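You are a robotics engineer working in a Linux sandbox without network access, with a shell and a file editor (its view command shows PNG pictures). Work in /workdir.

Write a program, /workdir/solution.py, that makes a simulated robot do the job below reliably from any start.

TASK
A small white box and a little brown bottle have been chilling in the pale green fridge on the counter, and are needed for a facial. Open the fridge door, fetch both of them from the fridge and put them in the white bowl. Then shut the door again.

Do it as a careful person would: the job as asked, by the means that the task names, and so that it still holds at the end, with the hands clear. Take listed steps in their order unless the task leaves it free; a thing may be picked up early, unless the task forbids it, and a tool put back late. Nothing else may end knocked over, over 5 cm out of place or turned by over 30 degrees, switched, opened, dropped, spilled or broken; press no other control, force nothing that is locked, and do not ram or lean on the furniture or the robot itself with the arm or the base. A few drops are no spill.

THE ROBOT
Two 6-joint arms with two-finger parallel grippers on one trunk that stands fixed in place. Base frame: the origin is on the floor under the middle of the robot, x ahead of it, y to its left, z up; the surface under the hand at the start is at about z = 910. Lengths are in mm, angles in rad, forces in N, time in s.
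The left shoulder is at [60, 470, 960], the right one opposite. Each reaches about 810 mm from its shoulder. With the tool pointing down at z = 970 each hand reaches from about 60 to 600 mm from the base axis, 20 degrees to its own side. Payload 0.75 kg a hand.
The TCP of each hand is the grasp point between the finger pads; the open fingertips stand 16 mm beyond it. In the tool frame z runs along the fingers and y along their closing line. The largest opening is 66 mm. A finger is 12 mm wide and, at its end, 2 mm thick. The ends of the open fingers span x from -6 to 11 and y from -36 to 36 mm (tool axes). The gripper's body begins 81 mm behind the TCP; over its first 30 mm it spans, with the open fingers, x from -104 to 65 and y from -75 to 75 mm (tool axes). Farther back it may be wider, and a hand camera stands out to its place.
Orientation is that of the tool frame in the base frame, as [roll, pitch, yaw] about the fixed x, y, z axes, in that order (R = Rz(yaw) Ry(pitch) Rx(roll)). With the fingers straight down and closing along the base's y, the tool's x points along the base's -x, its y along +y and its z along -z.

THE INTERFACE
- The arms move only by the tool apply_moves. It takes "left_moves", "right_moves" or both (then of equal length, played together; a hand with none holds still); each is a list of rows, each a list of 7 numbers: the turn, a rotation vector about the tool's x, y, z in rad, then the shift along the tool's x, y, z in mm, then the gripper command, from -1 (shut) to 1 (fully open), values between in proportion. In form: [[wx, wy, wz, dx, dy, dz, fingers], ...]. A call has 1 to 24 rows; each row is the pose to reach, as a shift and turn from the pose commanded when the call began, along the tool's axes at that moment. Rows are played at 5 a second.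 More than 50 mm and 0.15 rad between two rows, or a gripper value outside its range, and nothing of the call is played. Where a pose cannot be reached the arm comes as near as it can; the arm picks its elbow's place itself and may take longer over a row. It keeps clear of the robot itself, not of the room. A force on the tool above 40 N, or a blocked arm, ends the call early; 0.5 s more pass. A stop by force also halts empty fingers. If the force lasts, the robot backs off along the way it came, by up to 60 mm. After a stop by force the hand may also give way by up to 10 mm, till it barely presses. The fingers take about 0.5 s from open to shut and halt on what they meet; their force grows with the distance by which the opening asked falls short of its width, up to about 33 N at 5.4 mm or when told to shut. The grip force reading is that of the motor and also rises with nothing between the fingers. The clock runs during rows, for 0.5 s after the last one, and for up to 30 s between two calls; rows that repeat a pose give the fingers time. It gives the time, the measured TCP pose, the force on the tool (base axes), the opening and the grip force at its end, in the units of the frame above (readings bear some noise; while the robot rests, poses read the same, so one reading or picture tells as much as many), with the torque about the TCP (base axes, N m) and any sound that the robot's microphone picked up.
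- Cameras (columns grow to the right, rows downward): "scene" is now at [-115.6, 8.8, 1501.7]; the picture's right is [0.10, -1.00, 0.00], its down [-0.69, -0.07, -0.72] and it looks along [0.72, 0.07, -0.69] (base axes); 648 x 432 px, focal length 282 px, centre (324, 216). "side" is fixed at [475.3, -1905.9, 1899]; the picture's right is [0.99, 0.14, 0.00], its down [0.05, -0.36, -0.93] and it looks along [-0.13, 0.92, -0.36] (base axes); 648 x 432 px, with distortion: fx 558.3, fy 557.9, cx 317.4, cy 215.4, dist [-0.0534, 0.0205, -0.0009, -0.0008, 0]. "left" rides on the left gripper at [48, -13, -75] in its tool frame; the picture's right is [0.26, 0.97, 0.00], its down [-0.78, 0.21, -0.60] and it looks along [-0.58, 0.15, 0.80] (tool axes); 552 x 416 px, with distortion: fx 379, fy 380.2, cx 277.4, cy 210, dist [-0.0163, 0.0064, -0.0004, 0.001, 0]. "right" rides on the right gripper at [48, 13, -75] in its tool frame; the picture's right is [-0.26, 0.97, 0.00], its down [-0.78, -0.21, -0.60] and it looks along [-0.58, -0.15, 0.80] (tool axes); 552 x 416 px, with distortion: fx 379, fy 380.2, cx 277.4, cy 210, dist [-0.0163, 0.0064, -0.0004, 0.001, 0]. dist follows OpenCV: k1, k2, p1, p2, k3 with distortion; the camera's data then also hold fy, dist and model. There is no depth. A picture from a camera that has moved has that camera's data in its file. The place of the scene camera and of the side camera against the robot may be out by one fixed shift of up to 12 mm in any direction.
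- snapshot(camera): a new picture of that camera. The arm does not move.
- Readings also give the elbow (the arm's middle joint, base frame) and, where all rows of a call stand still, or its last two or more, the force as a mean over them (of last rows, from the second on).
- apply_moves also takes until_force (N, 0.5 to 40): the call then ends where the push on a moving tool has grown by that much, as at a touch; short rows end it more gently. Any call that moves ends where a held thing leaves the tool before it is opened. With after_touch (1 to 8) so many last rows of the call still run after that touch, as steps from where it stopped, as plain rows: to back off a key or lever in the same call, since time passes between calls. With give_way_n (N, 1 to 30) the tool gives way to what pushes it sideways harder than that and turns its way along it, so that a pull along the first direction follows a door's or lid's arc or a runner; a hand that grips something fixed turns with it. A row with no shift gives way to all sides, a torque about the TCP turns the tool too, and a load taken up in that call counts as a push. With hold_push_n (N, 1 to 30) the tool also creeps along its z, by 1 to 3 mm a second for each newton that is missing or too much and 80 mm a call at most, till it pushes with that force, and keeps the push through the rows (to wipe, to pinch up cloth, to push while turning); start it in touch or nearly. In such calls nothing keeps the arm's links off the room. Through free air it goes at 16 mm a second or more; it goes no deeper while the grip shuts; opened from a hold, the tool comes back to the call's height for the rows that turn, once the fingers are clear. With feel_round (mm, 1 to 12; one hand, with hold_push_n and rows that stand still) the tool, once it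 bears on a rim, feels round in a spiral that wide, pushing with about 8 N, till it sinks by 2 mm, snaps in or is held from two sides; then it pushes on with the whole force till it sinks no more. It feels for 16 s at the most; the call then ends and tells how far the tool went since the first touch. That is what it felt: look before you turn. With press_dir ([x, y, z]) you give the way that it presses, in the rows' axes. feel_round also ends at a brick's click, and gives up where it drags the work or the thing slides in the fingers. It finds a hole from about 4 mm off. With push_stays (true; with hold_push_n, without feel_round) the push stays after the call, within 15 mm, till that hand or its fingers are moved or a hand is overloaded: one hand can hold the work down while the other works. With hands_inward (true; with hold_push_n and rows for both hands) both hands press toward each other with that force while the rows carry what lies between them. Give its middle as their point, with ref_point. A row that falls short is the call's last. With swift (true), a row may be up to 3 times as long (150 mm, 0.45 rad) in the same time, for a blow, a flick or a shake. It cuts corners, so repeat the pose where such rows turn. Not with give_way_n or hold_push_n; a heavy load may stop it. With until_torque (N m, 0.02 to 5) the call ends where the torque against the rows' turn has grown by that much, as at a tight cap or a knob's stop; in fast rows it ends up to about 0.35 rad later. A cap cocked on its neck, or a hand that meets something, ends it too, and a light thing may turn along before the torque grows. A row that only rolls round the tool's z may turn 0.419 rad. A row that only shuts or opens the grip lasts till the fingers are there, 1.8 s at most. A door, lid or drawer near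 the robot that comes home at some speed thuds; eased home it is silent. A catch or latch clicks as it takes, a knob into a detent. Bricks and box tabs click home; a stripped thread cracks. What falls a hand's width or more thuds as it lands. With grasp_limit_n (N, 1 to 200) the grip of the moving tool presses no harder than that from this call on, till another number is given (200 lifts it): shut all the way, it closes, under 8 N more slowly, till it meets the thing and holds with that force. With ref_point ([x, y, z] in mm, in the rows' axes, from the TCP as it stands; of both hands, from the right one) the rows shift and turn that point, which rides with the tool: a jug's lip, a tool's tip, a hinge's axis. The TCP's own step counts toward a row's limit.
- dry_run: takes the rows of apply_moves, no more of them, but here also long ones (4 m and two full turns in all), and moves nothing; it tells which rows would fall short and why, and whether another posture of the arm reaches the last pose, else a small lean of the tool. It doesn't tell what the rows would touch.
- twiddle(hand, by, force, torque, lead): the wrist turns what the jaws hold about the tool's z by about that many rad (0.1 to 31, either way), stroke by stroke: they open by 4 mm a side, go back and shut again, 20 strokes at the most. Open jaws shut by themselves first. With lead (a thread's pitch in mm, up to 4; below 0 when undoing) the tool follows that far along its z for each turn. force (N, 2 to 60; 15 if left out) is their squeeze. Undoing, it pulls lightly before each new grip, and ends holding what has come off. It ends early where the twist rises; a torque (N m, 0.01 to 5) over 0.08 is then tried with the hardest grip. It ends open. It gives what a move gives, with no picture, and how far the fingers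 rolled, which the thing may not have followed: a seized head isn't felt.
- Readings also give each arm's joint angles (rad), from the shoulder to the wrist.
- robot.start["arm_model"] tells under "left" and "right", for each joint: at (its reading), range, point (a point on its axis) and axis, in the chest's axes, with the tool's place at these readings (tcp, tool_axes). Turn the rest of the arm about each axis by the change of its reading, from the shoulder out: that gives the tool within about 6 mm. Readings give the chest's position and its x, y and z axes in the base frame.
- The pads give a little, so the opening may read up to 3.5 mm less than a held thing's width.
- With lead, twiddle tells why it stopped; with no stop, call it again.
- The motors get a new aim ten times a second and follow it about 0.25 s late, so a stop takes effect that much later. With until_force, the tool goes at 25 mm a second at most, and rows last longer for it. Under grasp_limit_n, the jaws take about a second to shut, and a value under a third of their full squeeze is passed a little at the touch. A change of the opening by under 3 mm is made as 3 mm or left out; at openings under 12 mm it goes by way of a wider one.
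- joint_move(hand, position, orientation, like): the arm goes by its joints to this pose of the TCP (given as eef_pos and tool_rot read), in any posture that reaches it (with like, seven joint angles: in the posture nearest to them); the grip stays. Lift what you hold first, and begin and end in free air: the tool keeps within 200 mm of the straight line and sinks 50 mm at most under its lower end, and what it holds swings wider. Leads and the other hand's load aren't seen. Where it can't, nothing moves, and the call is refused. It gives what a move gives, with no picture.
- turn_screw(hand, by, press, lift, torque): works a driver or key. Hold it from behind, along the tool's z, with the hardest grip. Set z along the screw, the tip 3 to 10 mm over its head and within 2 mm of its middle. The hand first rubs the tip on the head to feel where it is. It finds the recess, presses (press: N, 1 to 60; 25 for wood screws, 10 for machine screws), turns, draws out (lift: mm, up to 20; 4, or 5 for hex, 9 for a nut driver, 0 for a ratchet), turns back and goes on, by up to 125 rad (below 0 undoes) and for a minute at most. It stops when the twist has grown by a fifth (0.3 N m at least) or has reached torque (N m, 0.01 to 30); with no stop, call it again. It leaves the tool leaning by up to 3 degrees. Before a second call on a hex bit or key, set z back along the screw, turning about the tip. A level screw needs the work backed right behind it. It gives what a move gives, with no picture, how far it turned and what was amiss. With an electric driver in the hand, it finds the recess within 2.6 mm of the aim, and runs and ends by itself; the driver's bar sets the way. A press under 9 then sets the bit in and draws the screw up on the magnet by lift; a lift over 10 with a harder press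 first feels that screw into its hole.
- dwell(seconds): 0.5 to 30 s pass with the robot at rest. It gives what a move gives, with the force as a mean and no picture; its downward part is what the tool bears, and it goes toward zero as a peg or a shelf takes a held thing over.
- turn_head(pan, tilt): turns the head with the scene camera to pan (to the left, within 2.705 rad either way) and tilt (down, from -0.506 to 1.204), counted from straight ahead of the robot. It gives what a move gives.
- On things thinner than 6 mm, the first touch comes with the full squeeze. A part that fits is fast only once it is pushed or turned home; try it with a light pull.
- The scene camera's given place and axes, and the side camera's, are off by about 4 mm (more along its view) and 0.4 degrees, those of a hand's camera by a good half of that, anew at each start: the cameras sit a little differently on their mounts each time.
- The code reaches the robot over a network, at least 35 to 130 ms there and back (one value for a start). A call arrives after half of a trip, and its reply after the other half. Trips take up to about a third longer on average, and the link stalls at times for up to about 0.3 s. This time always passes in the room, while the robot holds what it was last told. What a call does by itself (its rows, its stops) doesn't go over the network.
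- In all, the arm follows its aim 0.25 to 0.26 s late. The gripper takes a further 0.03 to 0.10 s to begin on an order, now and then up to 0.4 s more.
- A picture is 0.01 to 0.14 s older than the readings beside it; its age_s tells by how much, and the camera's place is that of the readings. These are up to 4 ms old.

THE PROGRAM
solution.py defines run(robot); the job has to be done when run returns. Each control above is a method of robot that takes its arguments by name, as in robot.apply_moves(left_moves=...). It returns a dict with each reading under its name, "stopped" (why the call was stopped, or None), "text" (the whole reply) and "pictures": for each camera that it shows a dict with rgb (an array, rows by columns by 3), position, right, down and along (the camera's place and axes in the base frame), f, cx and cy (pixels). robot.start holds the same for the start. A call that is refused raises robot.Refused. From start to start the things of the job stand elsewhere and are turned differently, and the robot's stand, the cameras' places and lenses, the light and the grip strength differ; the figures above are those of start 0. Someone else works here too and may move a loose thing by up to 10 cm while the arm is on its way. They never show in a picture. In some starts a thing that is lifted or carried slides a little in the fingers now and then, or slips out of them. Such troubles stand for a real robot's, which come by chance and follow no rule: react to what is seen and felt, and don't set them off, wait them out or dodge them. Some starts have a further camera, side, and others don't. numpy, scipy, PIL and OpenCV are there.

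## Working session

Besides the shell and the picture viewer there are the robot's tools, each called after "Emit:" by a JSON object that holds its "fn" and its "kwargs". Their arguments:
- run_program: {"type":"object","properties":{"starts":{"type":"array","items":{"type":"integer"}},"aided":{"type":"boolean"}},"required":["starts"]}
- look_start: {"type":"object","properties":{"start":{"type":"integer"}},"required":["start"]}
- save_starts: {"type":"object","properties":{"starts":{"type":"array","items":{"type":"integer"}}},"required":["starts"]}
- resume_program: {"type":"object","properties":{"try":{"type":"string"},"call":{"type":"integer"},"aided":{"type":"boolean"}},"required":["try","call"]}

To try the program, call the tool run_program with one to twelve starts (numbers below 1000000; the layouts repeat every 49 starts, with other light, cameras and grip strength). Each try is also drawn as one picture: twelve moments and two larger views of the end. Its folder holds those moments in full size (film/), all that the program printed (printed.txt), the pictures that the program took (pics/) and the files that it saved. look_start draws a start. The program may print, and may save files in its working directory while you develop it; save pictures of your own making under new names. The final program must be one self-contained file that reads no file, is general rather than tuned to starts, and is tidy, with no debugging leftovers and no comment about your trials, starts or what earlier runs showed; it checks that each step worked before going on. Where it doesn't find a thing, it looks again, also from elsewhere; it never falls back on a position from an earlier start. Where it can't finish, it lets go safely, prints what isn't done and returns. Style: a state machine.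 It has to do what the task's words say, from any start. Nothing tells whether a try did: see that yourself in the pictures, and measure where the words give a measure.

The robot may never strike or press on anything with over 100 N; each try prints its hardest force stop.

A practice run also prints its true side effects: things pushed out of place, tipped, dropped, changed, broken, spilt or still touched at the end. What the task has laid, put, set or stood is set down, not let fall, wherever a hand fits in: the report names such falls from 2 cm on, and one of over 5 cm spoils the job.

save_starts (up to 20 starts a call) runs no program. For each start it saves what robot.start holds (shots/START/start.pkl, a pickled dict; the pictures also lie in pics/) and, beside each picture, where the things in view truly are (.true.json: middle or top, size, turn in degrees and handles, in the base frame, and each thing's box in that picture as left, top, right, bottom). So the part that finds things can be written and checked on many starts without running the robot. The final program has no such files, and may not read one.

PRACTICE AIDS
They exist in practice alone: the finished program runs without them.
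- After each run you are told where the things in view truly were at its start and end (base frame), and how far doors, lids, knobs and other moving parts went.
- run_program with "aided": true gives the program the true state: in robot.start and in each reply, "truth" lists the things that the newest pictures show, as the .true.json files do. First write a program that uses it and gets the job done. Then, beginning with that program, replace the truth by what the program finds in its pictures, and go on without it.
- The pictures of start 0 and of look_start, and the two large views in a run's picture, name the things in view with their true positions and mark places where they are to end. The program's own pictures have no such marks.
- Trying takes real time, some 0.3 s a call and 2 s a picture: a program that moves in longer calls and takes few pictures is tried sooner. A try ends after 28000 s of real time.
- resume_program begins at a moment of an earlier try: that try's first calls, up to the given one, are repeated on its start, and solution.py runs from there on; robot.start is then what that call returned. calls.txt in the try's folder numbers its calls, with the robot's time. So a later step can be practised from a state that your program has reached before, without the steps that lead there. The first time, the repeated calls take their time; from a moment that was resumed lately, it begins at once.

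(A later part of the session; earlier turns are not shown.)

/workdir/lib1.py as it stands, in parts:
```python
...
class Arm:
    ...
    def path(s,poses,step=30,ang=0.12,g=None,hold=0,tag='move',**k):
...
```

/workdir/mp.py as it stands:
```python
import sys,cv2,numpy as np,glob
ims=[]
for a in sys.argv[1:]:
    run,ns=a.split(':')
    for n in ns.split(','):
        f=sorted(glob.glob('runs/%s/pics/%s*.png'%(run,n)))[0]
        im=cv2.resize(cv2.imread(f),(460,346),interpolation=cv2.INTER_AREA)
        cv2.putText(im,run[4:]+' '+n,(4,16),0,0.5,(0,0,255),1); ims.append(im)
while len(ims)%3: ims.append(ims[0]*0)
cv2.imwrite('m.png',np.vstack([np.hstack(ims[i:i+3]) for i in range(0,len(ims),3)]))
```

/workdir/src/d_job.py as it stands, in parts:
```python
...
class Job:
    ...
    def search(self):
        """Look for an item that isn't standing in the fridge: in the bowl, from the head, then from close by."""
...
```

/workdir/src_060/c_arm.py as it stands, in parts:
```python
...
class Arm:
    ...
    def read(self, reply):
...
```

```bash
cd /workdir && sed -n 700,945p src/d_job.py; cat src/z_dev.py; cat sh.py; cat mk.sh
```

```text
            self.take_handle(self.right)
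            self.swing(self.right, DOOR_OPEN)
            self.right.grip(26)
        return 'find_item'

    def find_item(self):
        """Choose what to fetch next. One item may hide or block the other, so they take turns after three attempts."""
        self.left.grip(max(self.left.opening, self.item.opening) if self.item else WIDE)
        self.withdraw()
        view = next((view for view in self.overviews() if self.see_bowl(view) and self.see_cabinet(view)), None)
        if not view:
            raise Trouble("I can't see the bowl and the open fridge")
        self.before = self.before or view
        if self.bowl_in_way() > 8 and not self.filled() and self.tries['bowl'] < 2:
            self.tries['bowl'] += 1
            return 'clear_way'
        wanted = self.wanted()
        if not wanted:
            return 'give_up' if any(item.astray for item in self.items) else 'clear_way'
        for item in wanted:
            self.see_in_fridge(view, item)
        item = self.item = min(wanted, key=lambda item: self.tries[item.name] // 3)
        self.tries[item.name] += 1
        return 'pick' if item.pose else 'search'

    def search(self):
        """Look for an item that isn't standing in the fridge: in the bowl, from the head, then from close by."""
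        item = self.item
        if item.way_out:
            self.see_in_bowl(item)
        if item.in_bowl:
            return 'find_item'
        self.withdraw()
        view = self.overview()
        view.hide_unchanged(self.before)
        leads = self.see_anywhere(view, item, 1.5)
        sill, front = self.fridge.at((-130, 0, FRIDGE_FLOOR)), self.fridge.at((-260, 20, 0))
        for target, pitch in ((sill, 15), (front, 35), ((front + self.bowl.pos) / 2, 35), (self.bowl.pos, 35)):
            leads = leads or self.see_anywhere(self.look_at(target, pitch, 340), item, 5, self.bowl_shift)
        if not leads:
            item.false_leads.clear()
            raise Trouble(f"I can't find the {item.name}")
        if len(leads) > 1:
            _, pose, inside = leads[0]
            view = self.look_at(sill, 15, 340) if inside else self.look_at(pose.pos, 25, 320)
            leads = [(merit + self.sight_item(view, pose.moved(self.bowl_shift), inside, 50)[1], pose, inside) for merit, pose, inside in leads]
            log('   votes', *[x for m, p, i in leads for x in ('%.2f' % m, p.pos, p.rot[:, 2], i, '|')])
        _, item.pose, item.inside = max(leads, key=lambda lead: lead[0])
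        self.withdraw()
        return 'pick'

    def pick(self):
        arm, item = self.left, self.item
        merit, margin, around, lean, roll = self.plan_grip(item)
        self.plan = around, lean
        guess = item.pose.moved(self.item_shift)
        pos, rot = item.grip_pose(guess, around, lean, roll)
        log('   plan', item.name, 'merit %.1f' % merit, around, lean, roll, 'room %.0f' % self.room(pos - self.item_shift, rot, item), 'stretch %.0f' % arm.stretch(pos, rot))
        if margin < -6 and self.bowl_hems_in(item):
            return 'make_room'
        item.false_leads.append(item.pose)
        if margin < -12:
            raise Trouble(f'the hand has no room to take the {item.name}')
        if np.abs(arm.joints(pos, rot) - arm.angles)[6] > 1.2:
            arm.travel(WAITING[0] + vec(60, -60, -40), rot)
        lookout = pos - rot[:, 2] * 100 + rot[:, 0] * 20 * item.lying
        arm.follow([(pos - rot[:, 2] * 130 + UP * 30, rot), (lookout, rot)], step=45, opening=WIDE, rest=1)
        least = item.least_share()
        for reach, back, opening in ((45, 55, WIDE), (15, 25, item.opening), (10, 0, item.opening)):
            arm.settle()
            guess, share = self.sight_item(arm.look(), guess, item.inside, reach)
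            log('   item', guess.pos - item.pose.pos, Rotation.from_matrix(guess.rot @ item.pose.rot.T).as_rotvec() * 57.3, 'q%.2f' % share)
            if share < least:
                raise Trouble(f"the {item.name} isn't where it seemed to be")
            least = min(least, 0.42)
            pos, turned = item.grip_pose(guess, around, lean, roll)
            rot = turned if item.lying else rot
            if item.lying and share < 0.7:
                guess = Pose(guess.pos, spin(bearing(guess.rot[:, 2]) - bearing(item.pose.rot[:, 2])) @ item.pose.rot)
            arm.move(pos - rot[:, 2] * back, rot, step=20, opening=opening, rest=1)
        item.false_leads.clear()
        if not item.lying:
            arm.settle()
            self.item_shift = guess.pos - item.pose.pos
        arm.grip(0, grasp_limit_n=item.squeeze)
        if not item.inside and arm.width >= item.widths[1]:  # wedged aslant: draw it clear of the fridge
            pos = pos - self.fridge.rot[:, 0] * 30
            arm.try_follow([(pos, rot)], step=8, rest=2)
        if not item.is_held(arm.width):
            raise Trouble(f'the fingers missed the {item.name}')
        steps = ((0, 0), (30, 3), (42, 25), (70, 100)) if item.inside else ((0, 0), (30, 3), (120, 15))
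        item.way_out = [(pos + UP * up - flat(rot[:, 2]) * back, rot) for up, back in steps]
        self.held, self.lifted = Pose(-UP * item.depth(lean), tool(0, lean, 180).T), False
        return 'lift'

    def make_room(self):
        """Slide the bowl a little along the counter, away from an item that has fallen beside it."""
        self.tries['make_room'] += 1
        self.slide_bowl(self.fridge.rot[:, 1], 40)
        return 'find_item'

    def lift(self):
        if not self.lifted:
            self.carry(self.item.way_out[1:2], 15)
            self.left.settle(20, 1)
            self.lifted = True
        self.carry(self.item.way_out[2:], 15)
        return 'place'

    def place(self):
        arm, item = self.left, self.item
        clearance = UP * (115 if self.filled() else 80)
        if item.lying or not item.inside or self.tries['place']:
            self.withdraw()
        rot, ahead = self.over_bowl(self.plan[1])
        back = np.clip(self.fridge.local(self.bowl.pos)[0] - COUNTER_EDGE - 25, 40, 110)
        hover = self.bowl.pos + self.bowl_shift - ahead * back + UP * (item.half_height + item.grip_height) + clearance
        self.carry([(flat(arm.goal) + UP * hover[2], arm.goal_rot), (hover, rot)], 35)
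        for _ in range(5):
            if not any(self.see_bowl(view) for view in self.overviews()):
                raise Trouble("I can't see the bowl")
            view = arm.look(False)
            held = self.see_held(view)
            view.hide_fingers(arm.pos, arm.rot, arm.width)
            if item.hull is FLASK:
                self.spot_bowl(view)
            lean, pos, at_rest = self.plan_rest(held)
            rot, ahead = self.over_bowl(lean)
            target = self.bowl.pos + self.bowl_shift + pos
            if np.linalg.norm(flat(target - arm.goal)) < 20:
                break
            self.carry([(target - ahead * 8 + clearance, rot)], 25)
        else:
            raise Trouble("the bowl doesn't stay put")
        self.carry([(target - ahead * 3 + UP * 22, rot)], 15)
        arm.settle()
        if np.linalg.norm(arm.pos - arm.goal) > 20:
            self.carry([(target + clearance, rot)], 25)
            raise Trouble("the hand doesn't get to the bowl")
        self.carry([(target - UP * 3, rot)], 6)
        arm.grip(arm.width + 16)
        arm.move(arm.goal - rot[:, 2] * 35 + UP * 25, step=15)
        item.pose, item.inside = at_rest.moved(self.bowl.pos), False
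        self.see_in_bowl(item)
        if not item.in_bowl:
            raise Trouble(f"I don't see the {item.name} in the bowl")
        return 'find_item'

    def put_back(self):
        """Set the item down where it was taken."""
        way_in = self.item.way_out[::-1]
        self.withdraw()
        self.left.travel(WAITING[0] + vec(60, -60, -40), way_in[0][1])
        self.carry(way_in, 15)
        return 'find_item'

    def shut_door(self):
        """The right hand shuts the door; where the shut door is far for it, the left one does the last part."""
        self.left.park()
        arm, self.pulling = self.right, False
        if arm.stretch(self.handle(0).pos, tool(20, 20)) > 562:
            if self.angle > HANDOVER + 8:
                self.take_handle(arm)
                self.swing(arm, HANDOVER)
                self.leave_handle()
                self.see_door()
            arm = self.left
        arm.heard_click = False
        self.take_handle(arm)
        self.swing(arm, min(self.angle, 6))
        self.press_home(arm)
        self.leave_handle()
        self.see_door()
        log('   shut? click', arm.heard_click, 'angle %.1f' % self.angle)
        self.door_is_shut = arm.heard_click and self.angle < 6
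        if not self.door_is_shut:
            self.tries['shut_door'] += 1
            raise Trouble('the door has not clicked shut')
        return 'return_bowl'

    def return_bowl(self):
        """Slide the bowl back if it had to go far for the door."""
        for _ in range(4):
            if self.bowl_out_of_place():
                self.slide_bowl(-unit(self.bowl_slid), np.linalg.norm(self.bowl_slid) - 8)
        return 'finish'

    def regain_door(self):
        self.leave_handle()
        self.left.park()
        self.right.park()
        self.see_door()
        return 'return_bowl' if self.angle < 1.5 and not self.wanted() else 'clear_way'

    def give_up(self):
        arm = self.left
        self.leave_handle()
        if self.holding():
            arm.try_follow([(flat(arm.pos) + UP * (COUNTER + 10), arm.rot)], step=10, until_force=25)
            arm.grip(self.item.opening)
            self.withdraw()
        arm.park()
        self.right.park()
        return 'finish'

    def finish(self):
        undone = [f'the {item.name} is not in the bowl' for item in self.items if not item.in_bowl]
        if not self.door_is_shut:
            undone.append('the door may not be shut')
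        if self.bowl_slid.any() and self.bowl_out_of_place():
            undone.append('the bowl is not back in its place')
        print('Not done: ' + '; '.join(undone) if undone else 'Both are in the bowl and the door is shut.')
        return None

    def after_trouble(self, state):
        """The state to go on with after this one has failed."""
        self.tries[state] += 1
        again = self.tries[state] < 4
        if state == 'give_up':
            return 'finish'
        if state == 'survey':
            return 'survey' if self.tries[state] < 2 else 'give_up'
        if state in ('lift', 'place', 'put_back') and self.holding():
            return state if again else 'give_up' if state == 'put_back' else 'put_back'
        if state in ('search', 'pick', 'make_room', 'lift', 'place', 'put_back'):
            return 'find_item'
        if not again and self.wanted():
            self.fetching = False
            return 'regain_door'
        return 'regain_door' if again else 'give_up'


def run(robot):
    job = Job(robot)
    state = 'survey'
    while state:
        log('== ' + state)
        try:
            state = getattr(job, state)()
        except (Trouble, robot.Refused) as trouble:
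            print(f'{state}: {trouble}')
            log('!! %s: %s' % (state, trouble))
            state = job.after_trouble(state)

# ---------------------------------------------------------------- DEV ONLY
import pickle, sys
np.set_printoptions(precision=1, suppress=True, linewidth=220)
TR = {}
NAMES = {'skincare fridge door': 'door', 'skincare fridge': 'fridge', 'eye gel box': 'box', 'lavender oil bottle': 'bottle', 'manicure soak bowl': 'bowl'}
def log(*a):
    with open('log.txt', 'a') as f: print(*a, file=f)
def caller():
    f = sys._getframe(2); out = []
    while f is not None and f.f_code.co_name not in ('run', '_run'):
        if f.f_code.co_name not in ('follow', 'try_follow', 'move', 'call', '<lambda>', '<listcomp>', '<genexpr>'): out.append(f.f_code.co_name)
        f = f.f_back
    return '.'.join(out[::-1][-3:])
class Spy:
    def __init__(s, robot):
        s.robot = robot; s.start = robot.start; s.Refused = robot.Refused; s.n = 0; s.last = robot.start; s.job = None
    def __getattr__(s, name):
        def call(**k):
            r = getattr(s.robot, name)(**k); s.n += 1; tag = caller()
            for x in r.get('truth', []) or []:
                if x['name'] in NAMES: TR[NAMES[x['name']]] = x
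            if name == 'snapshot':
                d = dict(r); d['arms'] = {h: (np.array(s.last[h + '_eef_pos']), Rotation.from_euler('xyz', s.last[h + '_tool_rot']).as_matrix(), s.last[h + '_grip_width'], s.last[h + '_joint angles']) for h in ('left', 'right')}
                d['TR'] = dict(TR); d['n'] = s.n
                with open('log.pkl', 'ab') as f: pickle.dump((tag, k['camera'], d), f)
                log(s.n, tag, 'SNAP', k['camera'], *['%s %s %s %s|' % (n, [int(c) for c in x['centre']], x.get('yaw', x.get('now')), x.get('tilt', '') or '') for n, x in TR.items()])
            else:
                s.last = r
                hs = [k['hand']] if 'hand' in k else [h for h in ('left', 'right') if h + '_moves' in k]
                extra = [l[:160] for l in r['text'].split('\n') if not l.startswith((*[h + k for h in ('left', 'right') for k in ('_eef', '_tool', '_contact', '_moment', '_grip', '_finger', '_joint', '_elbow', ' joints allow', '_mean')], 'chest', 'head', 'time_s', 'truth', 'stops so', 'stopped in'))]
                for h in hs:
                    a = getattr(s.job, h); p = np.array(r[h + '_eef_pos'])
                    log(s.n, tag, h[0], 't%.0f' % r['time_s'], 'at', p, 'err', p - a.goal, 'lead', a.lead, 'F', np.array(r[h + '_contact_force']), 'w', r[h + '_grip_width'], 'gf', r[h + '_finger_force'], 'q', np.round(r[h + '_joint angles'], 2).tolist(), ('STOP ' + r['stopped'][:110]) if r['stopped'] else '', *extra)
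            return r
        return call
_Job = Job
class Job(_Job):
    def __init__(s, robot):
        robot.job = s
        _Job.__init__(s, robot)
_run = run
def run(robot):
    _run(Spy(robot))
import sys,re
run=sys.argv[1];lo=int(sys.argv[2]) if len(sys.argv)>2 else 0;hi=int(sys.argv[3]) if len(sys.argv)>3 else 9999;full=len(sys.argv)>4
n=0;last={}
for l in open('runs/'+run+'/log.txt'):
    l=l.rstrip();m=re.match(r'(\d+) ',l)
    if m: n=int(m.group(1))
    if 'SNAP' in l:
        a,b=re.match(r'(.*SNAP \w+) ?(.*)',l).groups();out=[]
        for x in b.split('|'):
            x=x.strip()
            if x and last.get(x.split()[0])!=x: out.append(x);last[x.split()[0]]=x
        l=a+' '+' | '.join(out)
    elif m and not full:
        if 'settle' in l and 'STOP' not in l: continue
        l=re.sub(r' lead \[[^\]]*\]','',l);l=re.sub(r' q \[[^\]]*\]','',l);l=re.sub(r' gf [\d.]+','',l)
    l=re.sub(r'^(\d+) \S*?(\w+) ',r'\1 \2 ',l)
    if lo<=n<=hi: print(re.sub(r" (left|right)( joints allow|_mean).*","",re.sub(r" +"," ",l)).replace('[ ','[')[:260])
cat src/a_head.py src/b_vision.py src/c_arm.py src/d_job.py src/z_dev.py > solution.py
```

```bash
cd /workdir && cat > /tmp/st.py <<'E'
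import glob,re,os
for d in sorted(glob.glob('runs/0[3-6]*_start*')):
    f=d+'/log.txt'
    if not os.path.exists(f): continue
    L=open(f).read().split('\n')
    plan=None
    for i,l in enumerate(L):
        if l.startswith('   plan box'): plan=l.split()[2:]
        if plan and re.search(r'pick\.grip l',l):
            w=float(re.search(r' w ([\d.]+)',l).group(1))
            ws=[];slip=''
            for m in L[i+1:]:
                if m.startswith('== find_item'): break
                if m.startswith('!!'): slip+=m
                x=re.search(r'carry l .* w ([\d.]+)',m)
                if x: ws.append(float(x.group(1)))
            s=int(d.split('start')[1])
            if w>38.5 or slip: print(d[5:],'L',s%49,' '.join(plan),'w',w,ws,slip[:90])
            plan=None
E
python3 /tmp/st.py | cut -c1-250
```

```text
030_start142 L 44 merit -4.1 -45 17.5 room 1 stretch 598 w 42.2 [42.0, 42.0, 42.0, 42.0, 42.0, 42.0, 42.0, 42.0, 42.0, 42.0, 40.7] 
031_start108 L 10 merit -20.4 -50 10.0 room 2 stretch 616 w 45.4 [45.4, 45.4, 45.4, 45.1, 44.9, 44.9, 44.9, 44.9, 44.9, 44.9] !! place: the hand doesn't get to the bowl!! place: the hand doesn't get to the bowl!! pla
031_start108 L 10 merit -22.8 -50 7.5 room 4 stretch 616 w 32.6 [31.9, 31.9, 31.9, 31.7, 31.7, 31.7, 31.7, 31.4] !! place: the hand doesn't get to the bowl!! put_back: the left arm was stopped: stopped i
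031_start127 L 29 merit -0.3 -40 17.5 room 4 stretch 593 w 44.1 [43.5, 43.5, 43.5] 
031_start142 L 44 merit -3.5 -45 20.0 room -1 stretch 601 w 42.5 [42.5, 42.5, 42.5, 42.5, 42.5, 42.5] 
032_start108 L 10 merit -8.4 -40 12.5 room 7 stretch 597 w 43.2 [43.2, 43.2, 43.2, 43.2, 43.2, 43.2, 43.2, 43.2] 
032_start127 L 29 merit -1.7 -40 17.5 room 3 stretch 595 w 44.1 [44.1, 44.1, 44.1, 44.1, 44.1, 44.1, 44.1, 44.1] 
032_start142 L 44 merit -7.6 -45 17.5 room 1 stretch 599 w 43.1 [43.1, 43.1, 43.1, 43.1, 43.1, 43.1, 43.1, 42.7, 42.7, 42.7, 42.7] 
034_start161 L 14 merit 8.2 -30 20.0 room 10 stretch 581 w 41.9 [42.6, 40.0, 40.0, 40.0, 38.4, 38.4, 38.4, 38.4] 
034_start164 L 17 merit 10.0 -20 17.5 room 16 stretch 578 w 40.7 [40.7, 40.7, 40.7, 40.7, 40.7, 40.7, 40.7, 40.7] 
035_start13 L 13 merit 15.2 -15 22.5 room 16 stretch 570 w 38.4 [35.2, 35.2, 35.2, 60.0, 60.0, 0.0] !! lift: the box slipped out of the fingers
035_start14 L 14 merit 8.3 -30 20.0 room 10 stretch 582 w 42.0 [42.0, 42.0, 42.0, 59.9, 59.9, 0.4] !! lift: the box slipped out of the fingers
035_start15 L 15 merit 8.4 -25 20.0 room 10 stretch 584 w 41.3 [41.3, 41.3, 12.4] !! lift: the box slipped out of the fingers
035_start23 L 23 merit 9.8 -20 20.0 room 12 stretch 577 w 39.8 [34.6, 34.6, 34.6, 34.6, 34.6, 34.6, 34.6, 34.6, 34.6] 
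035_start25 L 25 merit 15.3 -10 20.0 room 17 stretch 568 w 36.5 [36.5, 36.5, 36.5, 36.5, 36.5, 60.5, 60.5, 0.0] !! place: the box slipped out of the fingers
035_start29 L 29 merit -0.0 -40 17.5 room 5 stretch 593 w 43.8 [43.8, 43.8, 43.8, 59.8, 59.8, 0.0] !! lift: the box slipped out of the fingers
035_start36 L 36 merit 15.3 -10 20.0 room 17 stretch 559 w 35.3 [34.6, 34.4, 34.4, 34.4, 34.4, 59.4, 59.4, 0.0] !! place: the box slipped out of the fingers
035_start9 L 9 merit 15.3 -10 20.0 room 17 stretch 570 w 34.7 [34.7, 34.7, 34.7, 34.7, 34.5, 60.5, 60.5, 0.0] !! place: the box slipped out of the fingers
036_start23 L 23 merit 9.8 -20 20.0 room 12 stretch 576 w 39.8 [34.6, 34.6, 34.6, 34.6, 34.6, 34.6, 34.6, 34.6] 
043_start378 L 35 merit 10.0 -20.0 20.0 0.0 room 13 stretch 574 w 40.0 [39.8, 39.8, 39.8, 39.8, 39.8, 39.8, 39.8, 39.8] 
044_start15 L 15 merit 8.2 -25.0 17.5 0.0 room 12 stretch 580 w 41.0 [41.0, 41.0, 41.0, 0.0] !! place: the box slipped out of the fingers
044_start44 L 44 merit -3.2 -40.0 15.0 0.0 room 7 stretch 594 w 43.3 [43.3, 43.3, 43.3, 43.3, 43.3, 43.3, 43.3, 43.3] 
044_start45 L 45 merit 11.5 -15.0 17.5 0.0 room 17 stretch 575 w 35.4 [35.4, 35.4, 9.0] !! lift: the box slipped out of the fingers
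044_start8 L 8 merit 15.7 -5.0 22.5 0.0 room 16 stretch 561 w 35.6 [35.3, 35.3, 35.3, 35.3, 35.3, 35.3, 35.3, 34.1] !! place: I don't see the box in the bowl
045_start15 L 15 merit 8.6 -25.0 20.0 0.0 room 10 stretch 583 w 41.9 [22.4] !! lift: the box slipped out of the fingers
046_start27 L 27 merit 14.8 -10.0 20.0 0.0 room 17 stretch 574 w 37.2 [37.2, 37.2, 37.2, 37.2, 37.2, 37.2, 36.9, 34.7] !! place: I don't see the box in the bowl
047_start15 L 15 merit 7.5 -25.0 15.0 0.0 room 14 stretch 578 w 41.6 [41.6, 41.6, 41.6, 41.6, 41.6, 41.6, 41.6, 41.6] 
047_start5 L 5 merit 11.9 -15.0 20.0 0.0 room 17 stretch 571 w 39.4 [34.5, 34.5, 18.6] !! lift: the box slipped out of the fingers
052_start17 L 17 merit 8.6 -25.0 20.0 0.0 room 10 stretch 578 w 40.9 [40.9, 40.9, 40.9, 40.9, 40.9, 40.9, 40.9, 40.9] 
052_start2 L 2 merit 9.9 -20.0 20.0 0.0 room 13 stretch 572 w 34.6 [34.6, 34.6, 42.6, 42.6, 0.0] !! lift: the box slipped out of the fingers
052_start2 L 2 merit 6.7 160.0 45.0 0.0 room 18 stretch 543 w 35.7 [35.7, 13.7] !! lift: the box slipped out of the fingers
052_start24 L 24 merit 10.2 -20.0 20.0 0.0 room 13 stretch 578 w 34.6 [34.6, 34.6, 34.6, 42.6, 42.6, 0.0] !! lift: the box slipped out of the fingers
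052_start27 L 27 merit 14.8 -10.0 20.0 0.0 room 17 stretch 574 w 36.6 [36.6, 36.6, 36.6, 44.6, 44.6, 0.0] !! lift: the box slipped out of the fingers
052_start5 L 5 merit 11.9 -15.0 20.0 0.0 room 16 stretch 572 w 34.6 [34.6, 34.6, 42.6, 42.6, 0.0] !! lift: the box slipped out of the fingers
055_start108 L 10 merit -7.7 -40.0 12.5 0.0 room 7 stretch 596 w 43.9 [43.9, 43.9, 43.9, 43.9, 43.9, 43.9, 43.9, 43.9] 
057_start1186 L 10 merit -6.4 -45.0 15.0 0.0 room 3 stretch 597 w 43.5 [42.9, 42.9, 42.9, 42.9, 42.9, 42.9, 42.9, 42.9] 
057_start1450 L 29 merit -3.7 -40.0 17.5 0.0 room 5 stretch 597 w 43.6 [43.6, 43.6, 43.6, 43.6, 43.6, 43.6, 43.6, 41.2] 
058_start1186 L 10 merit -7.0 -45.0 15.0 0.0 room 3 stretch 597 w 43.5 [43.5, 43.5, 43.5] 
058_start1450 L 29 merit -1.7 -40.0 17.5 0.0 room 5 stretch 595 w 43.4 [43.4, 43.4, 43.4] 
059_start10 L 10 merit -6.7 -40.0 12.5 0.0 room 7 stretch 596 w 42.9 [42.9, 42.9, 42.9, 42.9, 42.9, 42.9, 42.9, 42.9] 
059_start1186 L 10 merit -6.1 -45.0 15.0 0.0 room 3 stretch 596 w 42.9 [42.9, 42.9, 42.9, 42.9, 42.6, 42.6, 42.6, 42.6] 
059_start1289 L 15 merit 8.7 -25.0 20.0 0.0 room 10 stretch 580 w 41.9 [40.6, 35.3, 35.3, 35.3, 35.3, 35.3, 35.3, 35.3] 
059_start1450 L 29 merit -3.3 -40.0 17.5 0.0 room 5 stretch 596 w 42.8 [42.8, 42.8, 42.8, 42.8, 42.8, 42.8, 42.8, 42.8] 
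059_start29 L 29 merit 1.9 -35.0 17.5 0.0 room 7 stretch 590 w 42.8 [42.8, 42.8, 42.8, 42.8, 42.8, 42.8, 42.8, 42.8] 
059_start436 L 44 merit -5.5 -40.0 15.0 0.0 room 7 stretch 596 w 43.8 [43.8, 43.4, 43.4, 43.4, 43.4, 43.4, 43.4, 43.4] 
059_start44 L 44 merit -3.4 -40.0 15.0 0.0 room 7 stretch 595 w 43.3 [43.3, 43.3, 43.3, 43.3, 43.3, 43.3, 43.3, 43.3] 
```

```bash
cd /workdir && sh mk.sh && sed -n 95,121p runs/060_start2038/calls.txt
```

```text
95 108.4 s snapshot
96 108.5 s snapshot
97 109.7 s apply_moves
98 111.2 s apply_moves
99 112.4 s apply_moves
100 112.5 s snapshot
101 115.8 s apply_moves
102 116.8 s apply_moves
103 116.9 s snapshot
104 118.9 s apply_moves
105 119.9 s apply_moves
106 120.8 s apply_moves
107 120.9 s snapshot
108 122.3 s apply_moves
109 122.3 s snapshot
110 123.7 s apply_moves
111 126.5 s apply_moves
112 128.3 s apply_moves
113 129.8 s apply_moves
114 131.6 s apply_moves
115 132.4 s apply_moves
116 135.3 s apply_moves
117 135.3 s snapshot
118 135.5 s snapshot
119 140.3 s apply_moves
120 141.1 s apply_moves
121 142.3 s apply_moves
```

Emit:
{"fn": "run_program", "kwargs": {"starts": [2038,3018,3048,3004]}}

```text
start 2038: the program ran to its end; ended at 180 s after 148 calls; force stops 0; side effects: none; picture: runs/061_start2038/film.png
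truly, at the start (base frame, mm): skincare fridge door middle [513.0, -99.0, 1070.0], turned to 0.0 degrees (shut 0.0, open 115.0); manicure soak bowl middle [405.0, 193.0, 938.0], turned -114.0 degrees; coconut oil bottle middle [480.0, 460.0, 979.0], turned -90.0 degrees; almond oil bottle middle [480.0, 560.0, 979.0], turned -90.0 degrees; cooling globe middle [450.0, 360.0, 972.0], turned 90.0 degrees; teal wax pot middle [450.0, 680.0, 954.0], turned 90.0 degrees; cooling globe middle [570.0, 360.0, 972.0], turned 90.0 degrees; massage oil warmer power switch middle [676.0, 505.0, 945.0], turned to -10.0 degrees (shut -10.0, open 10.0); jade roller stone middle [600.0, 245.0, 921.0], turned to 1.6 degrees (shut 0.0, open 360.0)
truly, at the end (base frame, mm): skincare fridge door middle [507.0, -88.0, 1070.0], turned to 0.0 degrees (shut 0.0, open 115.0); lavender oil bottle middle [425.0, 190.0, 960.0], turned 97.0 degrees; manicure soak bowl middle [405.0, 193.0, 938.0], turned -114.0 degrees; eye gel box middle [389.0, 198.0, 966.0], turned 113.0 degrees; coconut oil bottle middle [480.0, 460.0, 979.0], turned -90.0 degrees; cooling globe middle [450.0, 360.0, 972.0], turned 90.0 degrees; almond oil bottle middle [480.0, 560.0, 979.0], turned -90.0 degrees; teal wax pot middle [450.0, 680.0, 954.0], turned 90.0 degrees; cooling globe middle [570.0, 360.0, 972.0], turned 90.0 degrees
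truly, parts that move: skincare fridge door turns from 0 (shut) to 115 (open) degrees: 0 at the start, 0 to 97.3 on the way, 0 at the end; massage oil warmer power switch turns from -10 (shut) to 10 (open) degrees: -10 at the start, -10 to -10 on the way, -10 at the end; jade roller stone turns from 0 (shut) to 360 (open) degrees: 1.6 at the start, 1.6 to 1.6 on the way, 1.6 at the end; skincare fridge power switch turns from -10 (shut) to 10 (open) degrees: -10 at the start, -10 to -10 on the way, -10 at the end
Both are in the bowl and the door is shut.

start 3018: the program ran to its end; ended at 182 s after 146 calls; force stops 0; side effects: none; picture: runs/061_start3018/film.png
truly, at the start (base frame, mm): skincare fridge door middle [513.0, -99.0, 1070.0], turned to 0.0 degrees (shut 0.0, open 115.0); manicure soak bowl middle [405.0, 193.0, 938.0], turned -114.0 degrees; coconut oil bottle middle [480.0, 460.0, 979.0], turned -90.0 degrees; almond oil bottle middle [480.0, 560.0, 979.0], turned -90.0 degrees; cooling globe middle [450.0, 360.0, 972.0], turned 90.0 degrees; teal wax pot middle [450.0, 680.0, 954.0], turned 90.0 degrees; cooling globe middle [570.0, 360.0, 972.0], turned 90.0 degrees; skincare fridge power switch middle [580.0, -239.0, 960.0], turned to -10.0 degrees (shut -10.0, open 10.0); massage oil warmer power switch middle [676.0, 505.0, 945.0], turned to -10.0 degrees (shut -10.0, open 10.0); jade roller stone middle [600.0, 245.0, 921.0], turned to 1.6 degrees (shut 0.0, open 360.0); skincare fridge middle [670.0, -100.0, 1065.0], turned -90.0 degrees
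truly, at the end (base frame, mm): skincare fridge door middle [505.0, -83.0, 1070.0], turned to 0.0 degrees (shut 0.0, open 115.0); lavender oil bottle middle [428.0, 188.0, 961.0], turned 94.0 degrees; manicure soak bowl middle [405.0, 193.0, 938.0], turned -114.0 degrees; eye gel box middle [390.0, 186.0, 966.0], turned 112.0 degrees; coconut oil bottle middle [480.0, 460.0, 979.0], turned -90.0 degrees; cooling globe middle [450.0, 360.0, 972.0], turned 90.0 degrees; almond oil bottle middle [480.0, 560.0, 979.0], turned -90.0 degrees; teal wax pot middle [450.0, 680.0, 954.0], turned 90.0 degrees; cooling globe middle [570.0, 360.0, 972.0], turned 90.0 degrees; skincare fridge power switch middle [562.0, -228.0, 960.0], turned to -10.0 degrees (shut -10.0, open 10.0)
truly, parts that move: skincare fridge door turns from 0 (shut) to 115 (open) degrees: 0 at the start, 0 to 99.5 on the way, 0 at the end; skincare fridge power switch turns from -10 (shut) to 10 (open) degrees: -10 at the start, -10 to -10 on the way, -10 at the end; massage oil warmer power switch turns from -10 (shut) to 10 (open) degrees: -10 at the start, -10 to -10 on the way, -10 at the end; jade roller stone turns from 0 (shut) to 360 (open) degrees: 1.6 at the start, 1.6 to 1.6 on the way, 1.6 at the end
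Both are in the bowl and the door is shut.

start 3048: the program ran to its end; ended at 187 s after 147 calls; force stops 0; side effects: none; picture: runs/061_start3048/film.png
truly, at the start (base frame, mm): skincare fridge door middle [463.0, -149.0, 1070.0], turned to 0.0 degrees (shut 0.0, open 115.0); manicure soak bowl middle [345.0, 131.0, 938.0], turned 146.0 degrees; almond oil bottle middle [430.0, 510.0, 979.0], turned -90.0 degrees; coconut oil bottle middle [430.0, 410.0, 979.0], turned -90.0 degrees; cooling globe middle [400.0, 310.0, 972.0], turned 90.0 degrees; teal wax pot middle [400.0, 630.0, 954.0], turned 90.0 degrees; cooling globe middle [520.0, 310.0, 972.0], turned 90.0 degrees; skincare fridge middle [620.0, -150.0, 1065.0], turned -90.0 degrees; massage oil warmer power switch middle [626.0, 455.0, 945.0], turned to -10.0 degrees (shut -10.0, open 10.0); massage oil warmer middle [680.0, 450.0, 965.0], turned -90.0 degrees
truly, at the end (base frame, mm): skincare fridge door middle [462.0, -148.0, 1070.0], turned to 0.0 degrees (shut 0.0, open 115.0); lavender oil bottle middle [365.0, 121.0, 961.0], turned 90.0 degrees; manicure soak bowl middle [345.0, 131.0, 938.0], turned 146.0 degrees; eye gel box middle [333.0, 148.0, 966.0], turned 112.0 degrees; coconut oil bottle middle [430.0, 410.0, 979.0], turned -90.0 degrees; almond oil bottle middle [430.0, 510.0, 979.0], turned -90.0 degrees; cooling globe middle [400.0, 310.0, 972.0], turned 90.0 degrees; teal wax pot middle [400.0, 630.0, 954.0], turned 90.0 degrees; cooling globe middle [520.0, 310.0, 972.0], turned 90.0 degrees; massage oil warmer power switch middle [626.0, 455.0, 945.0], turned to -10.0 degrees (shut -10.0, open 10.0)
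truly, parts that move: skincare fridge door turns from 0 (shut) to 115 (open) degrees: 0 at the start, 0 to 94 on the way, 0 at the end; massage oil warmer power switch turns from -10 (shut) to 10 (open) degrees: -10 at the start, -10 to -10 on the way, -10 at the end; jade roller stone turns from 0 (shut) to 360 (open) degrees: 1.6 at the start, 1.6 to 1.6 on the way, 1.6 at the end; skincare fridge power switch turns from -10 (shut) to 10 (open) degrees: -10 at the start, -10 to -10 on the way, -10 at the end
Both are in the bowl and the door is shut.

start 3004: the program ran to its end; ended at 193 s after 166 calls; force stops 0; side effects: none; picture: runs/061_start3004/film.png
truly, at the start (base frame, mm): skincare fridge door middle [513.0, -49.0, 1070.0], turned to 0.0 degrees (shut 0.0, open 115.0); manicure soak bowl middle [378.0, 132.0, 938.0], turned 133.0 degrees; skincare fridge power switch middle [580.0, -189.0, 960.0], turned to -10.0 degrees (shut -10.0, open 10.0); cooling globe middle [450.0, 410.0, 972.0], turned 90.0 degrees; jade roller middle [600.0, 233.0, 918.0], turned -180.0 degrees
truly, at the end (base frame, mm): skincare fridge door middle [513.0, -53.0, 1070.0], turned to 0.0 degrees (shut 0.0, open 115.0); lavender oil bottle middle [395.0, 128.0, 961.0], turned 87.0 degrees; manicure soak bowl middle [374.0, 138.0, 938.0], turned 131.0 degrees; eye gel box middle [353.0, 134.0, 966.0], turned 91.0 degrees; cooling globe middle [450.0, 410.0, 972.0], turned 90.0 degrees; coconut oil bottle middle [480.0, 510.0, 979.0], turned -90.0 degrees; almond oil bottle middle [480.0, 610.0, 979.0], turned -90.0 degrees; cooling globe middle [570.0, 410.0, 972.0], turned 90.0 degrees; teal wax pot middle [450.0, 730.0, 954.0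], turned 90.0 degrees
truly, parts that move: skincare fridge door turns from 0 (shut) to 115 (open) degrees: 0 at the start, 0 to 97.3 on the way, 0 at the end; skincare fridge power switch turns from -10 (shut) to 10 (open) degrees: -10 at the start, -10 to -10 on the way, -10 at the end; jade roller stone turns from 0 (shut) to 360 (open) degrees: 1.6 at the start, 1.6 to 1.6 on the way, 1.6 at the end
Both are in the bowl and the door is shut.
```

```bash
cd /workdir && python3 sh.py 061_start2038 100 126; python3 /tmp/st.py | grep ^061 | cut -c1-200; sed -n 1,140p src/b_vision.py
```

```text
100 pick l t117 at [471.5 -56.2 1063.3] err [-1.8 1.2 -8.2] F [-8.7 14.5 2.4] w 65.8
103 look SNAP left 
 item [-26.6 -12.9 -1.1] [-1.9 0. -0.6] q0.81
104 pick l t122 at [501. -88. 1058.2] err [0.8 -0.1 0.4] F [-11. 17.8 0. ] w 65.8
105 look SNAP left 
 item [-25.1 -12.3 -1.4] [-1.7 -0.1 -0.2] q0.80
106 pick l t123 at [523.1 -107.8 1046.7] err [0.7 -0.8 -1.8] F [-13.9 25.4 -1.9] w 65.8
107 look SNAP left 
 item [-24.4 -11.5 -1.6] [-1.5 0. 0.3] q0.84
108 pick l t124 at [542.5 -124.6 1037.5] err [1.9 -2. -3.2] F [-17.7 28.9 -3.1] w 65.8
111 grip l t129 at [542.4 -122.6 1023.6] err [1.8 -0. -17.1] F [11.3 -18.3 -0.4] w 42.7
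== lift
112 carry l t130 at [540.9 -120.5 1041.2] err [2.4 0.1 -29.5] F [-4.7 7.2 -9.1] w 43.8
114 carry l t132 at [526.1 -107.3 1059.4] err [2.9 -1. -23.3] F [19.3 -29.8 2.3] w 42.7
115 carry l t134 at [473.8 -59.3 1096.3] err [2.8 -2. -14.4] F [13.1 -21.8 1.5] w 42.7
== place
116 carry l t135 at [473.5 -59. 1095.6] err [2.5 -1.7 -15.5] F [12.9 -20.3 1.6] w 42.7
117 carry l t138 at [330.9 197.5 1118.5] err [-1.7 -1.7 7.4] F [5.2 -12.5 2.6] w 42.3
118 overview SNAP scene 
 see_bowl [421.6 195.3 910. ] q1.00 s0.59
119 look SNAP left 
 held [9.5 -2.9 -19.9] [36.7 -4.6 1.5] q0.35
 rest (np.float64(5.7), np.float64(17.5), array([-11.5, 1.6, 91.7]), 2)
120 carry l t143 at [377.8 190.4 1125.3] err [-5.9 3.7 8.4] F [-7.8 9.8 -4.8] w 42.3
121 overview SNAP scene 
 see_bowl [421.3 195.3 910. ] q1.00 s0.60
122 look SNAP left 
 held [9.4 -2.4 -16.6] [32.1 -6.5 -2. ] q0.37
 rest (np.float64(5.7), np.float64(17.5), array([-11.5, 1.6, 91.7]), 2)
123 carry l t149 at [385.1 187. 1041.6] err [-3.2 1.2 17.7] F [2.1 -2.8 6.5] w 42.3
126 carry l t152 at [391.1 185.5 998.5] err [-0.1 0.4 -0.4] F [1.6 -3. 7. ] w 42.3
061_start2038 L 29 merit -0.4 -40.0 17.5 0.0 room 4 stretch 593 w 42.7 [43.8, 42.7, 42.7, 42.7, 42.3, 42.3, 42.3, 42.3] 
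061_start3004 L 15 merit 7.9 -25.0 15.0 0.0 room 15 stretch 577 w 40.9 [40.7, 40.7, 40.7, 40.7, 40.7, 40.7, 40.7, 40.7] 
061_start3018 L 29 merit 2.7 -35.0 20.0 0.0 room 7 stretch 592 w 43.5 [43.5, 43.5, 43.5, 43.5, 43.5, 43.5, 43.5, 43.5] 
061_start3048 L 10 merit -13.0 -45.0 12.5 0.0 room 4 stretch 600 w 42.6 [42.5, 42.5, 42.5, 42.5, 42.5, 42.5, 42.2, 42.2] 
class Pose:
    def __init__(self, pos, rot=LEVEL):
        self.pos, self.rot = np.array(pos, float), rot

    def at(self, points):
        return self.pos + np.asarray(points, float) @ self.rot.T

    def local(self, points):
        return (np.asarray(points, float) - self.pos) @ self.rot

    def moved(self, by):
        return Pose(self.pos + by, self.rot)

    @property
    def yaw(self):
        return bearing(self.rot[:, 0])

    @property
    def lean(self):
        return np.degrees(np.arccos(np.clip(self.rot[2, 2], -1, 1)))


# ---------------------------------------------------------------- what the things look like
# A model is a list of convex parts, each with the colour map in which it stands out. The fridge
# and the bowl have their origin at their foot, the door at its hinge, the rest in their middle.

HINGE = vec(-170, -132, 0)
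BAR = vec(-28, 242, 155)
DOOR_SWEEP = 268.5
FRIDGE_FLOOR, COUNTER_EDGE = 48.0, -370.0
SHUT_FRIDGE = [('mint', rounded((-170, -135, 15), (140, 135, 310), 10))]
CABINET = [('mint', rounded((-144, -135, 15), (136, 135, 310), 10)),
           ('shade', cuboid((-143, -110, 62), (-142, 110, 294)))]
DOOR = [('enamel', rounded((0, -3, 15), (26, 267, 310), 10))]
HANDLE_BY_COLOUR = [('steel', lathe([(2, -55), (4, -53), (4.9, -50), (4.9, 50), (4, 53), (2, 55)], 16)),
                    ('mint', DOOR[0][1] - BAR)]
HANDLE_BY_CONTRAST = [('odd', tube([(0, 0, -47), (0, 0, 47)], 5.5)),
                      *(('odd', tube([(3.3, 0, 52.6 * end), (11, 0, 56 * end), (25, 0, 56 * end)], 5.5)) for end in (-1, 1))]

BOWL_RADIUS, BOWL_HEIGHT, BOWL_FLOOR = 70.0, 56.0, 7.0
BOWL = [('pale', lathe([(70, 56), (70, 54), (63, 30), (52, 12), (42, 1)], 36))]
RIM = [('pale', BOWL[0][1] - UP * BOWL_HEIGHT)]

ARCH = [(-16, 12.5 * np.cos(a), 18 + 12.5 * np.sin(a)) for a in np.linspace(0, np.pi, 13)]
LABEL = np.array(ARCH + [(-16, -12.5, -16), (-16, 12.5, -16)])
CARTON = cuboid((-16, -17.5, -52.5), (16, 17.5, 52.5))
LID = cuboid((-16, -17.5, 52), (16, 17.5, 52.5))
FLASK = lathe([(14.5, -46.5), (14.5, 2.5), (8.4, 27.5), (4, 46.5)])
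BOTTLE = [('amber', lathe([(14.5, -1.5), (14.5, 2.5), (13.3, 7.5), (10.8, 11.2), (8, 13)])),
          ('gold', lathe([(8.4, 13), (8.4, 27.5)])),
          ('black', lathe([(5.2, 28), (5.2, 43.5), (3, 46.5)]))]
BOTTLE_FROM_FOOT = [('amber', lathe([(14, -46.5), (14.5, -41)])),
                    ('odd', lathe([(14, -46.5), (14.5, -45), (14.5, 2.5), (13.3, 7.5), (10.8, 11.2), (8, 13)]))]


def door_pose(fridge, angle):
    return Pose(fridge.at(HINGE), fridge.rot @ spin(angle))


# ---------------------------------------------------------------- vision

class View:
    """A picture with its camera, and colour maps that hardly depend on brightness and colour cast."""

    def __init__(self, picture):
        self.pos = np.array(picture['position'], float)
        u, _, vt = np.linalg.svd(np.array([picture['right'], picture['down'], picture['along']], float))
        self.axes = u @ vt
        self.focal = vec(picture['f'], picture.get('fy') or picture['f'])
        self.centre = vec(picture['cx'], picture['cy'])
        self.dist = np.zeros(5) if picture.get('dist') is None else np.array(picture['dist'], float)
        rgb = np.asarray(picture['rgb'], np.float32)
        self.hidden = np.zeros(rgb.shape[:2], np.uint8)
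        self.colour = np.log(cv2.GaussianBlur(rgb, (0, 0), 0.6) + 12)
        r, g, b = np.moveaxis(self.colour, -1, 0)
        light = (r + g + b) / 3
        bright = light >= np.percentile(light, 60)
        light, cool, red = (m - np.median(m[bright]) for m in (light, b - r, r - g))
        green = -red - 0.25 * cool
        self.maps = {'mint': np.clip(green, -0.06, 0.1) * 10 + np.clip(cool, -0.3, 0.15) * 2,
                     'shade': np.clip(-light, -0.1, 0.8) * 2.5,
                     'steel': -np.clip(green, -0.1, 0.1) * 7 - np.clip(cool, -0.5, 0.15) * 1.5 + np.clip(-light - 0.15, 0, 0.6),
                     'pale': np.clip(cool, -0.4, 0.3) * 4,
                     'paper': np.clip(light, -1.5, 0.1) * 1.2 + np.clip(cool, -0.4, 0.3) * 3,
                     'blue': np.clip(cool, 0, 0.6) * 2.2,
                     'amber': np.clip(red, 0, 0.6) * 1.6 + np.clip(-light, 0, 1.2) * 0.4,
                     'gold': np.clip(-cool - 1.6 * red, 0, 0.6) * 2,
                     'black': np.clip(-light - np.clip(-cool, 0, 2), 0, 1.6) * 1.2,
                     'white': light * 2.5 + np.clip(red, -0.1, 0.06) * 8,
                     'odd': self.oddness()}
        self.maps['enamel'] = self.maps['mint'] - self.maps['shade']

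    def oddness(self):
        """How much each pixel differs from its wider surroundings. Where these are glaring white, a faint difference counts for more."""
        small = cv2.resize(self.colour, None, fx=0.25, fy=0.25, interpolation=cv2.INTER_AREA)
        usual = cv2.medianBlur(np.clip((small - 2.5) * 80, 0, 255).astype(np.uint8), 21).astype(np.float32) / 80 + 2.5
        usual = cv2.resize(usual, self.colour.shape[1::-1])
        change = self.colour - usual
        light = change.mean(2, keepdims=True)
        gain = np.interp(np.exp(usual.min(2)) - 12, (240, 251), (1, 5)).astype(np.float32)
        return np.clip(gain * (2 * np.abs(light[..., 0]) + 10 * np.linalg.norm(change - light, axis=2)), 0, 1)

    def project(self, points):
        q = (np.asarray(points, float) - self.pos) @ self.axes.T
        n = q[..., :2] / np.maximum(q[..., 2:], 5)
        r2 = np.minimum((n ** 2).sum(-1, keepdims=True), 2)
        return n * (1 + r2 * (self.dist[0] + r2 * self.dist[1])) * self.focal + self.centre - 0.5

    def ray(self, pixel):
        n = (np.asarray(pixel, float) + 0.5 - self.centre) / self.focal
        n = n / (1 + (n @ n) * (self.dist[0] + (n @ n) * self.dist[1]))
        return unit(np.append(n, 1) @ self.axes)

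    def silhouette(self, points, margin=0):
        mask = np.zeros_like(self.hidden)
        hull = cv2.convexHull(np.clip(self.project(points), -5000, 5000).astype(np.int32))
        cv2.fillConvexPoly(mask, hull, 1)
        return cv2.polylines(mask, [hull], True, 1, 2 * margin + 1)

    def hide(self, points, margin=3):
        self.hidden |= self.silhouette(points, margin)

    def hide_fingers(self, pos, rot, width):
        edges_of_finger = ((8, 0, 17), (8, 3, 17), (25, 0, -30), (20, 22, -34), (27, 0, -52), (24, 28, -52))
        for side in (-1, 1):
            self.hide(Pose(pos, rot).at([(a * x, side * (width / 2 + 1 + y), z) for x, y, z in edges_of_finger for a in (-1, 1)]))

    def hide_black(self, points):
        """Hide what is large and black within the outline of these points."""
        dark = (self.maps['black'] > 0.6) * self.silhouette(points)
        self.hidden |= cv2.dilate(cv2.morphologyEx(dark, cv2.MORPH_OPEN, np.ones((5, 5), np.uint8)), np.ones((9, 9), np.uint8))

    def hide_unchanged(self, earlier):
        change = cv2.GaussianBlur(self.colour - earlier.colour, (0, 0), 1.0)
        change = np.abs(change - np.median(change, axis=(0, 1))).max(2) > 0.14
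        self.hidden |= 1 - cv2.dilate(change.astype(np.uint8), np.ones((9, 9), np.uint8))

    def copy(self):
        twin = copy.copy(self)
        twin.hidden = self.hidden.copy()
```

```bash
cd /workdir && ls runs/061_start2038/pics | grep left.png | tr '\n' ' '; python3 - <<'E'
import cv2,glob,numpy as np
def held(run):
    fs=sorted(glob.glob('runs/%s/pics/*_left.png'%run)); return fs
for r in ('061_start2038','061_start3018','061_start3048','061_start3004'): print(r,[f[-12:-9] for f in held(r)])
E
```

```text
000_left.png 008_left.png 014_left.png 018_left.png 020_left.png 081_left.png 083_left.png 085_left.png 096_left.png 099_left.png 109_left.png 117_left.png 120_left.png 122_left.png 136_left.png 139_left.png 149_left.png 061_start2038 ['000', '008', '014', '018', '020', '081', '083', '085', '096', '099', '109', '117', '120', '122', '136', '139', '149']
061_start3018 ['000', '008', '014', '018', '020', '080', '082', '084', '095', '098', '107', '115', '118', '120', '133', '136', '146']
061_start3048 ['000', '008', '014', '018', '021', '077', '082', '085', '099', '102', '111', '118', '121', '125', '137', '140', '150']
061_start3004 ['000', '009', '015', '032', '036', '038', '094', '098', '100', '112', '115', '124', '131', '135', '137', '151', '154', '163']
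```

```bash
cd /workdir && python3 mp.py 060_start2038:135 061_start2038:136,139 061_start3018:133 061_start3048:137 061_start3004:151
```

```text
(no output)
```

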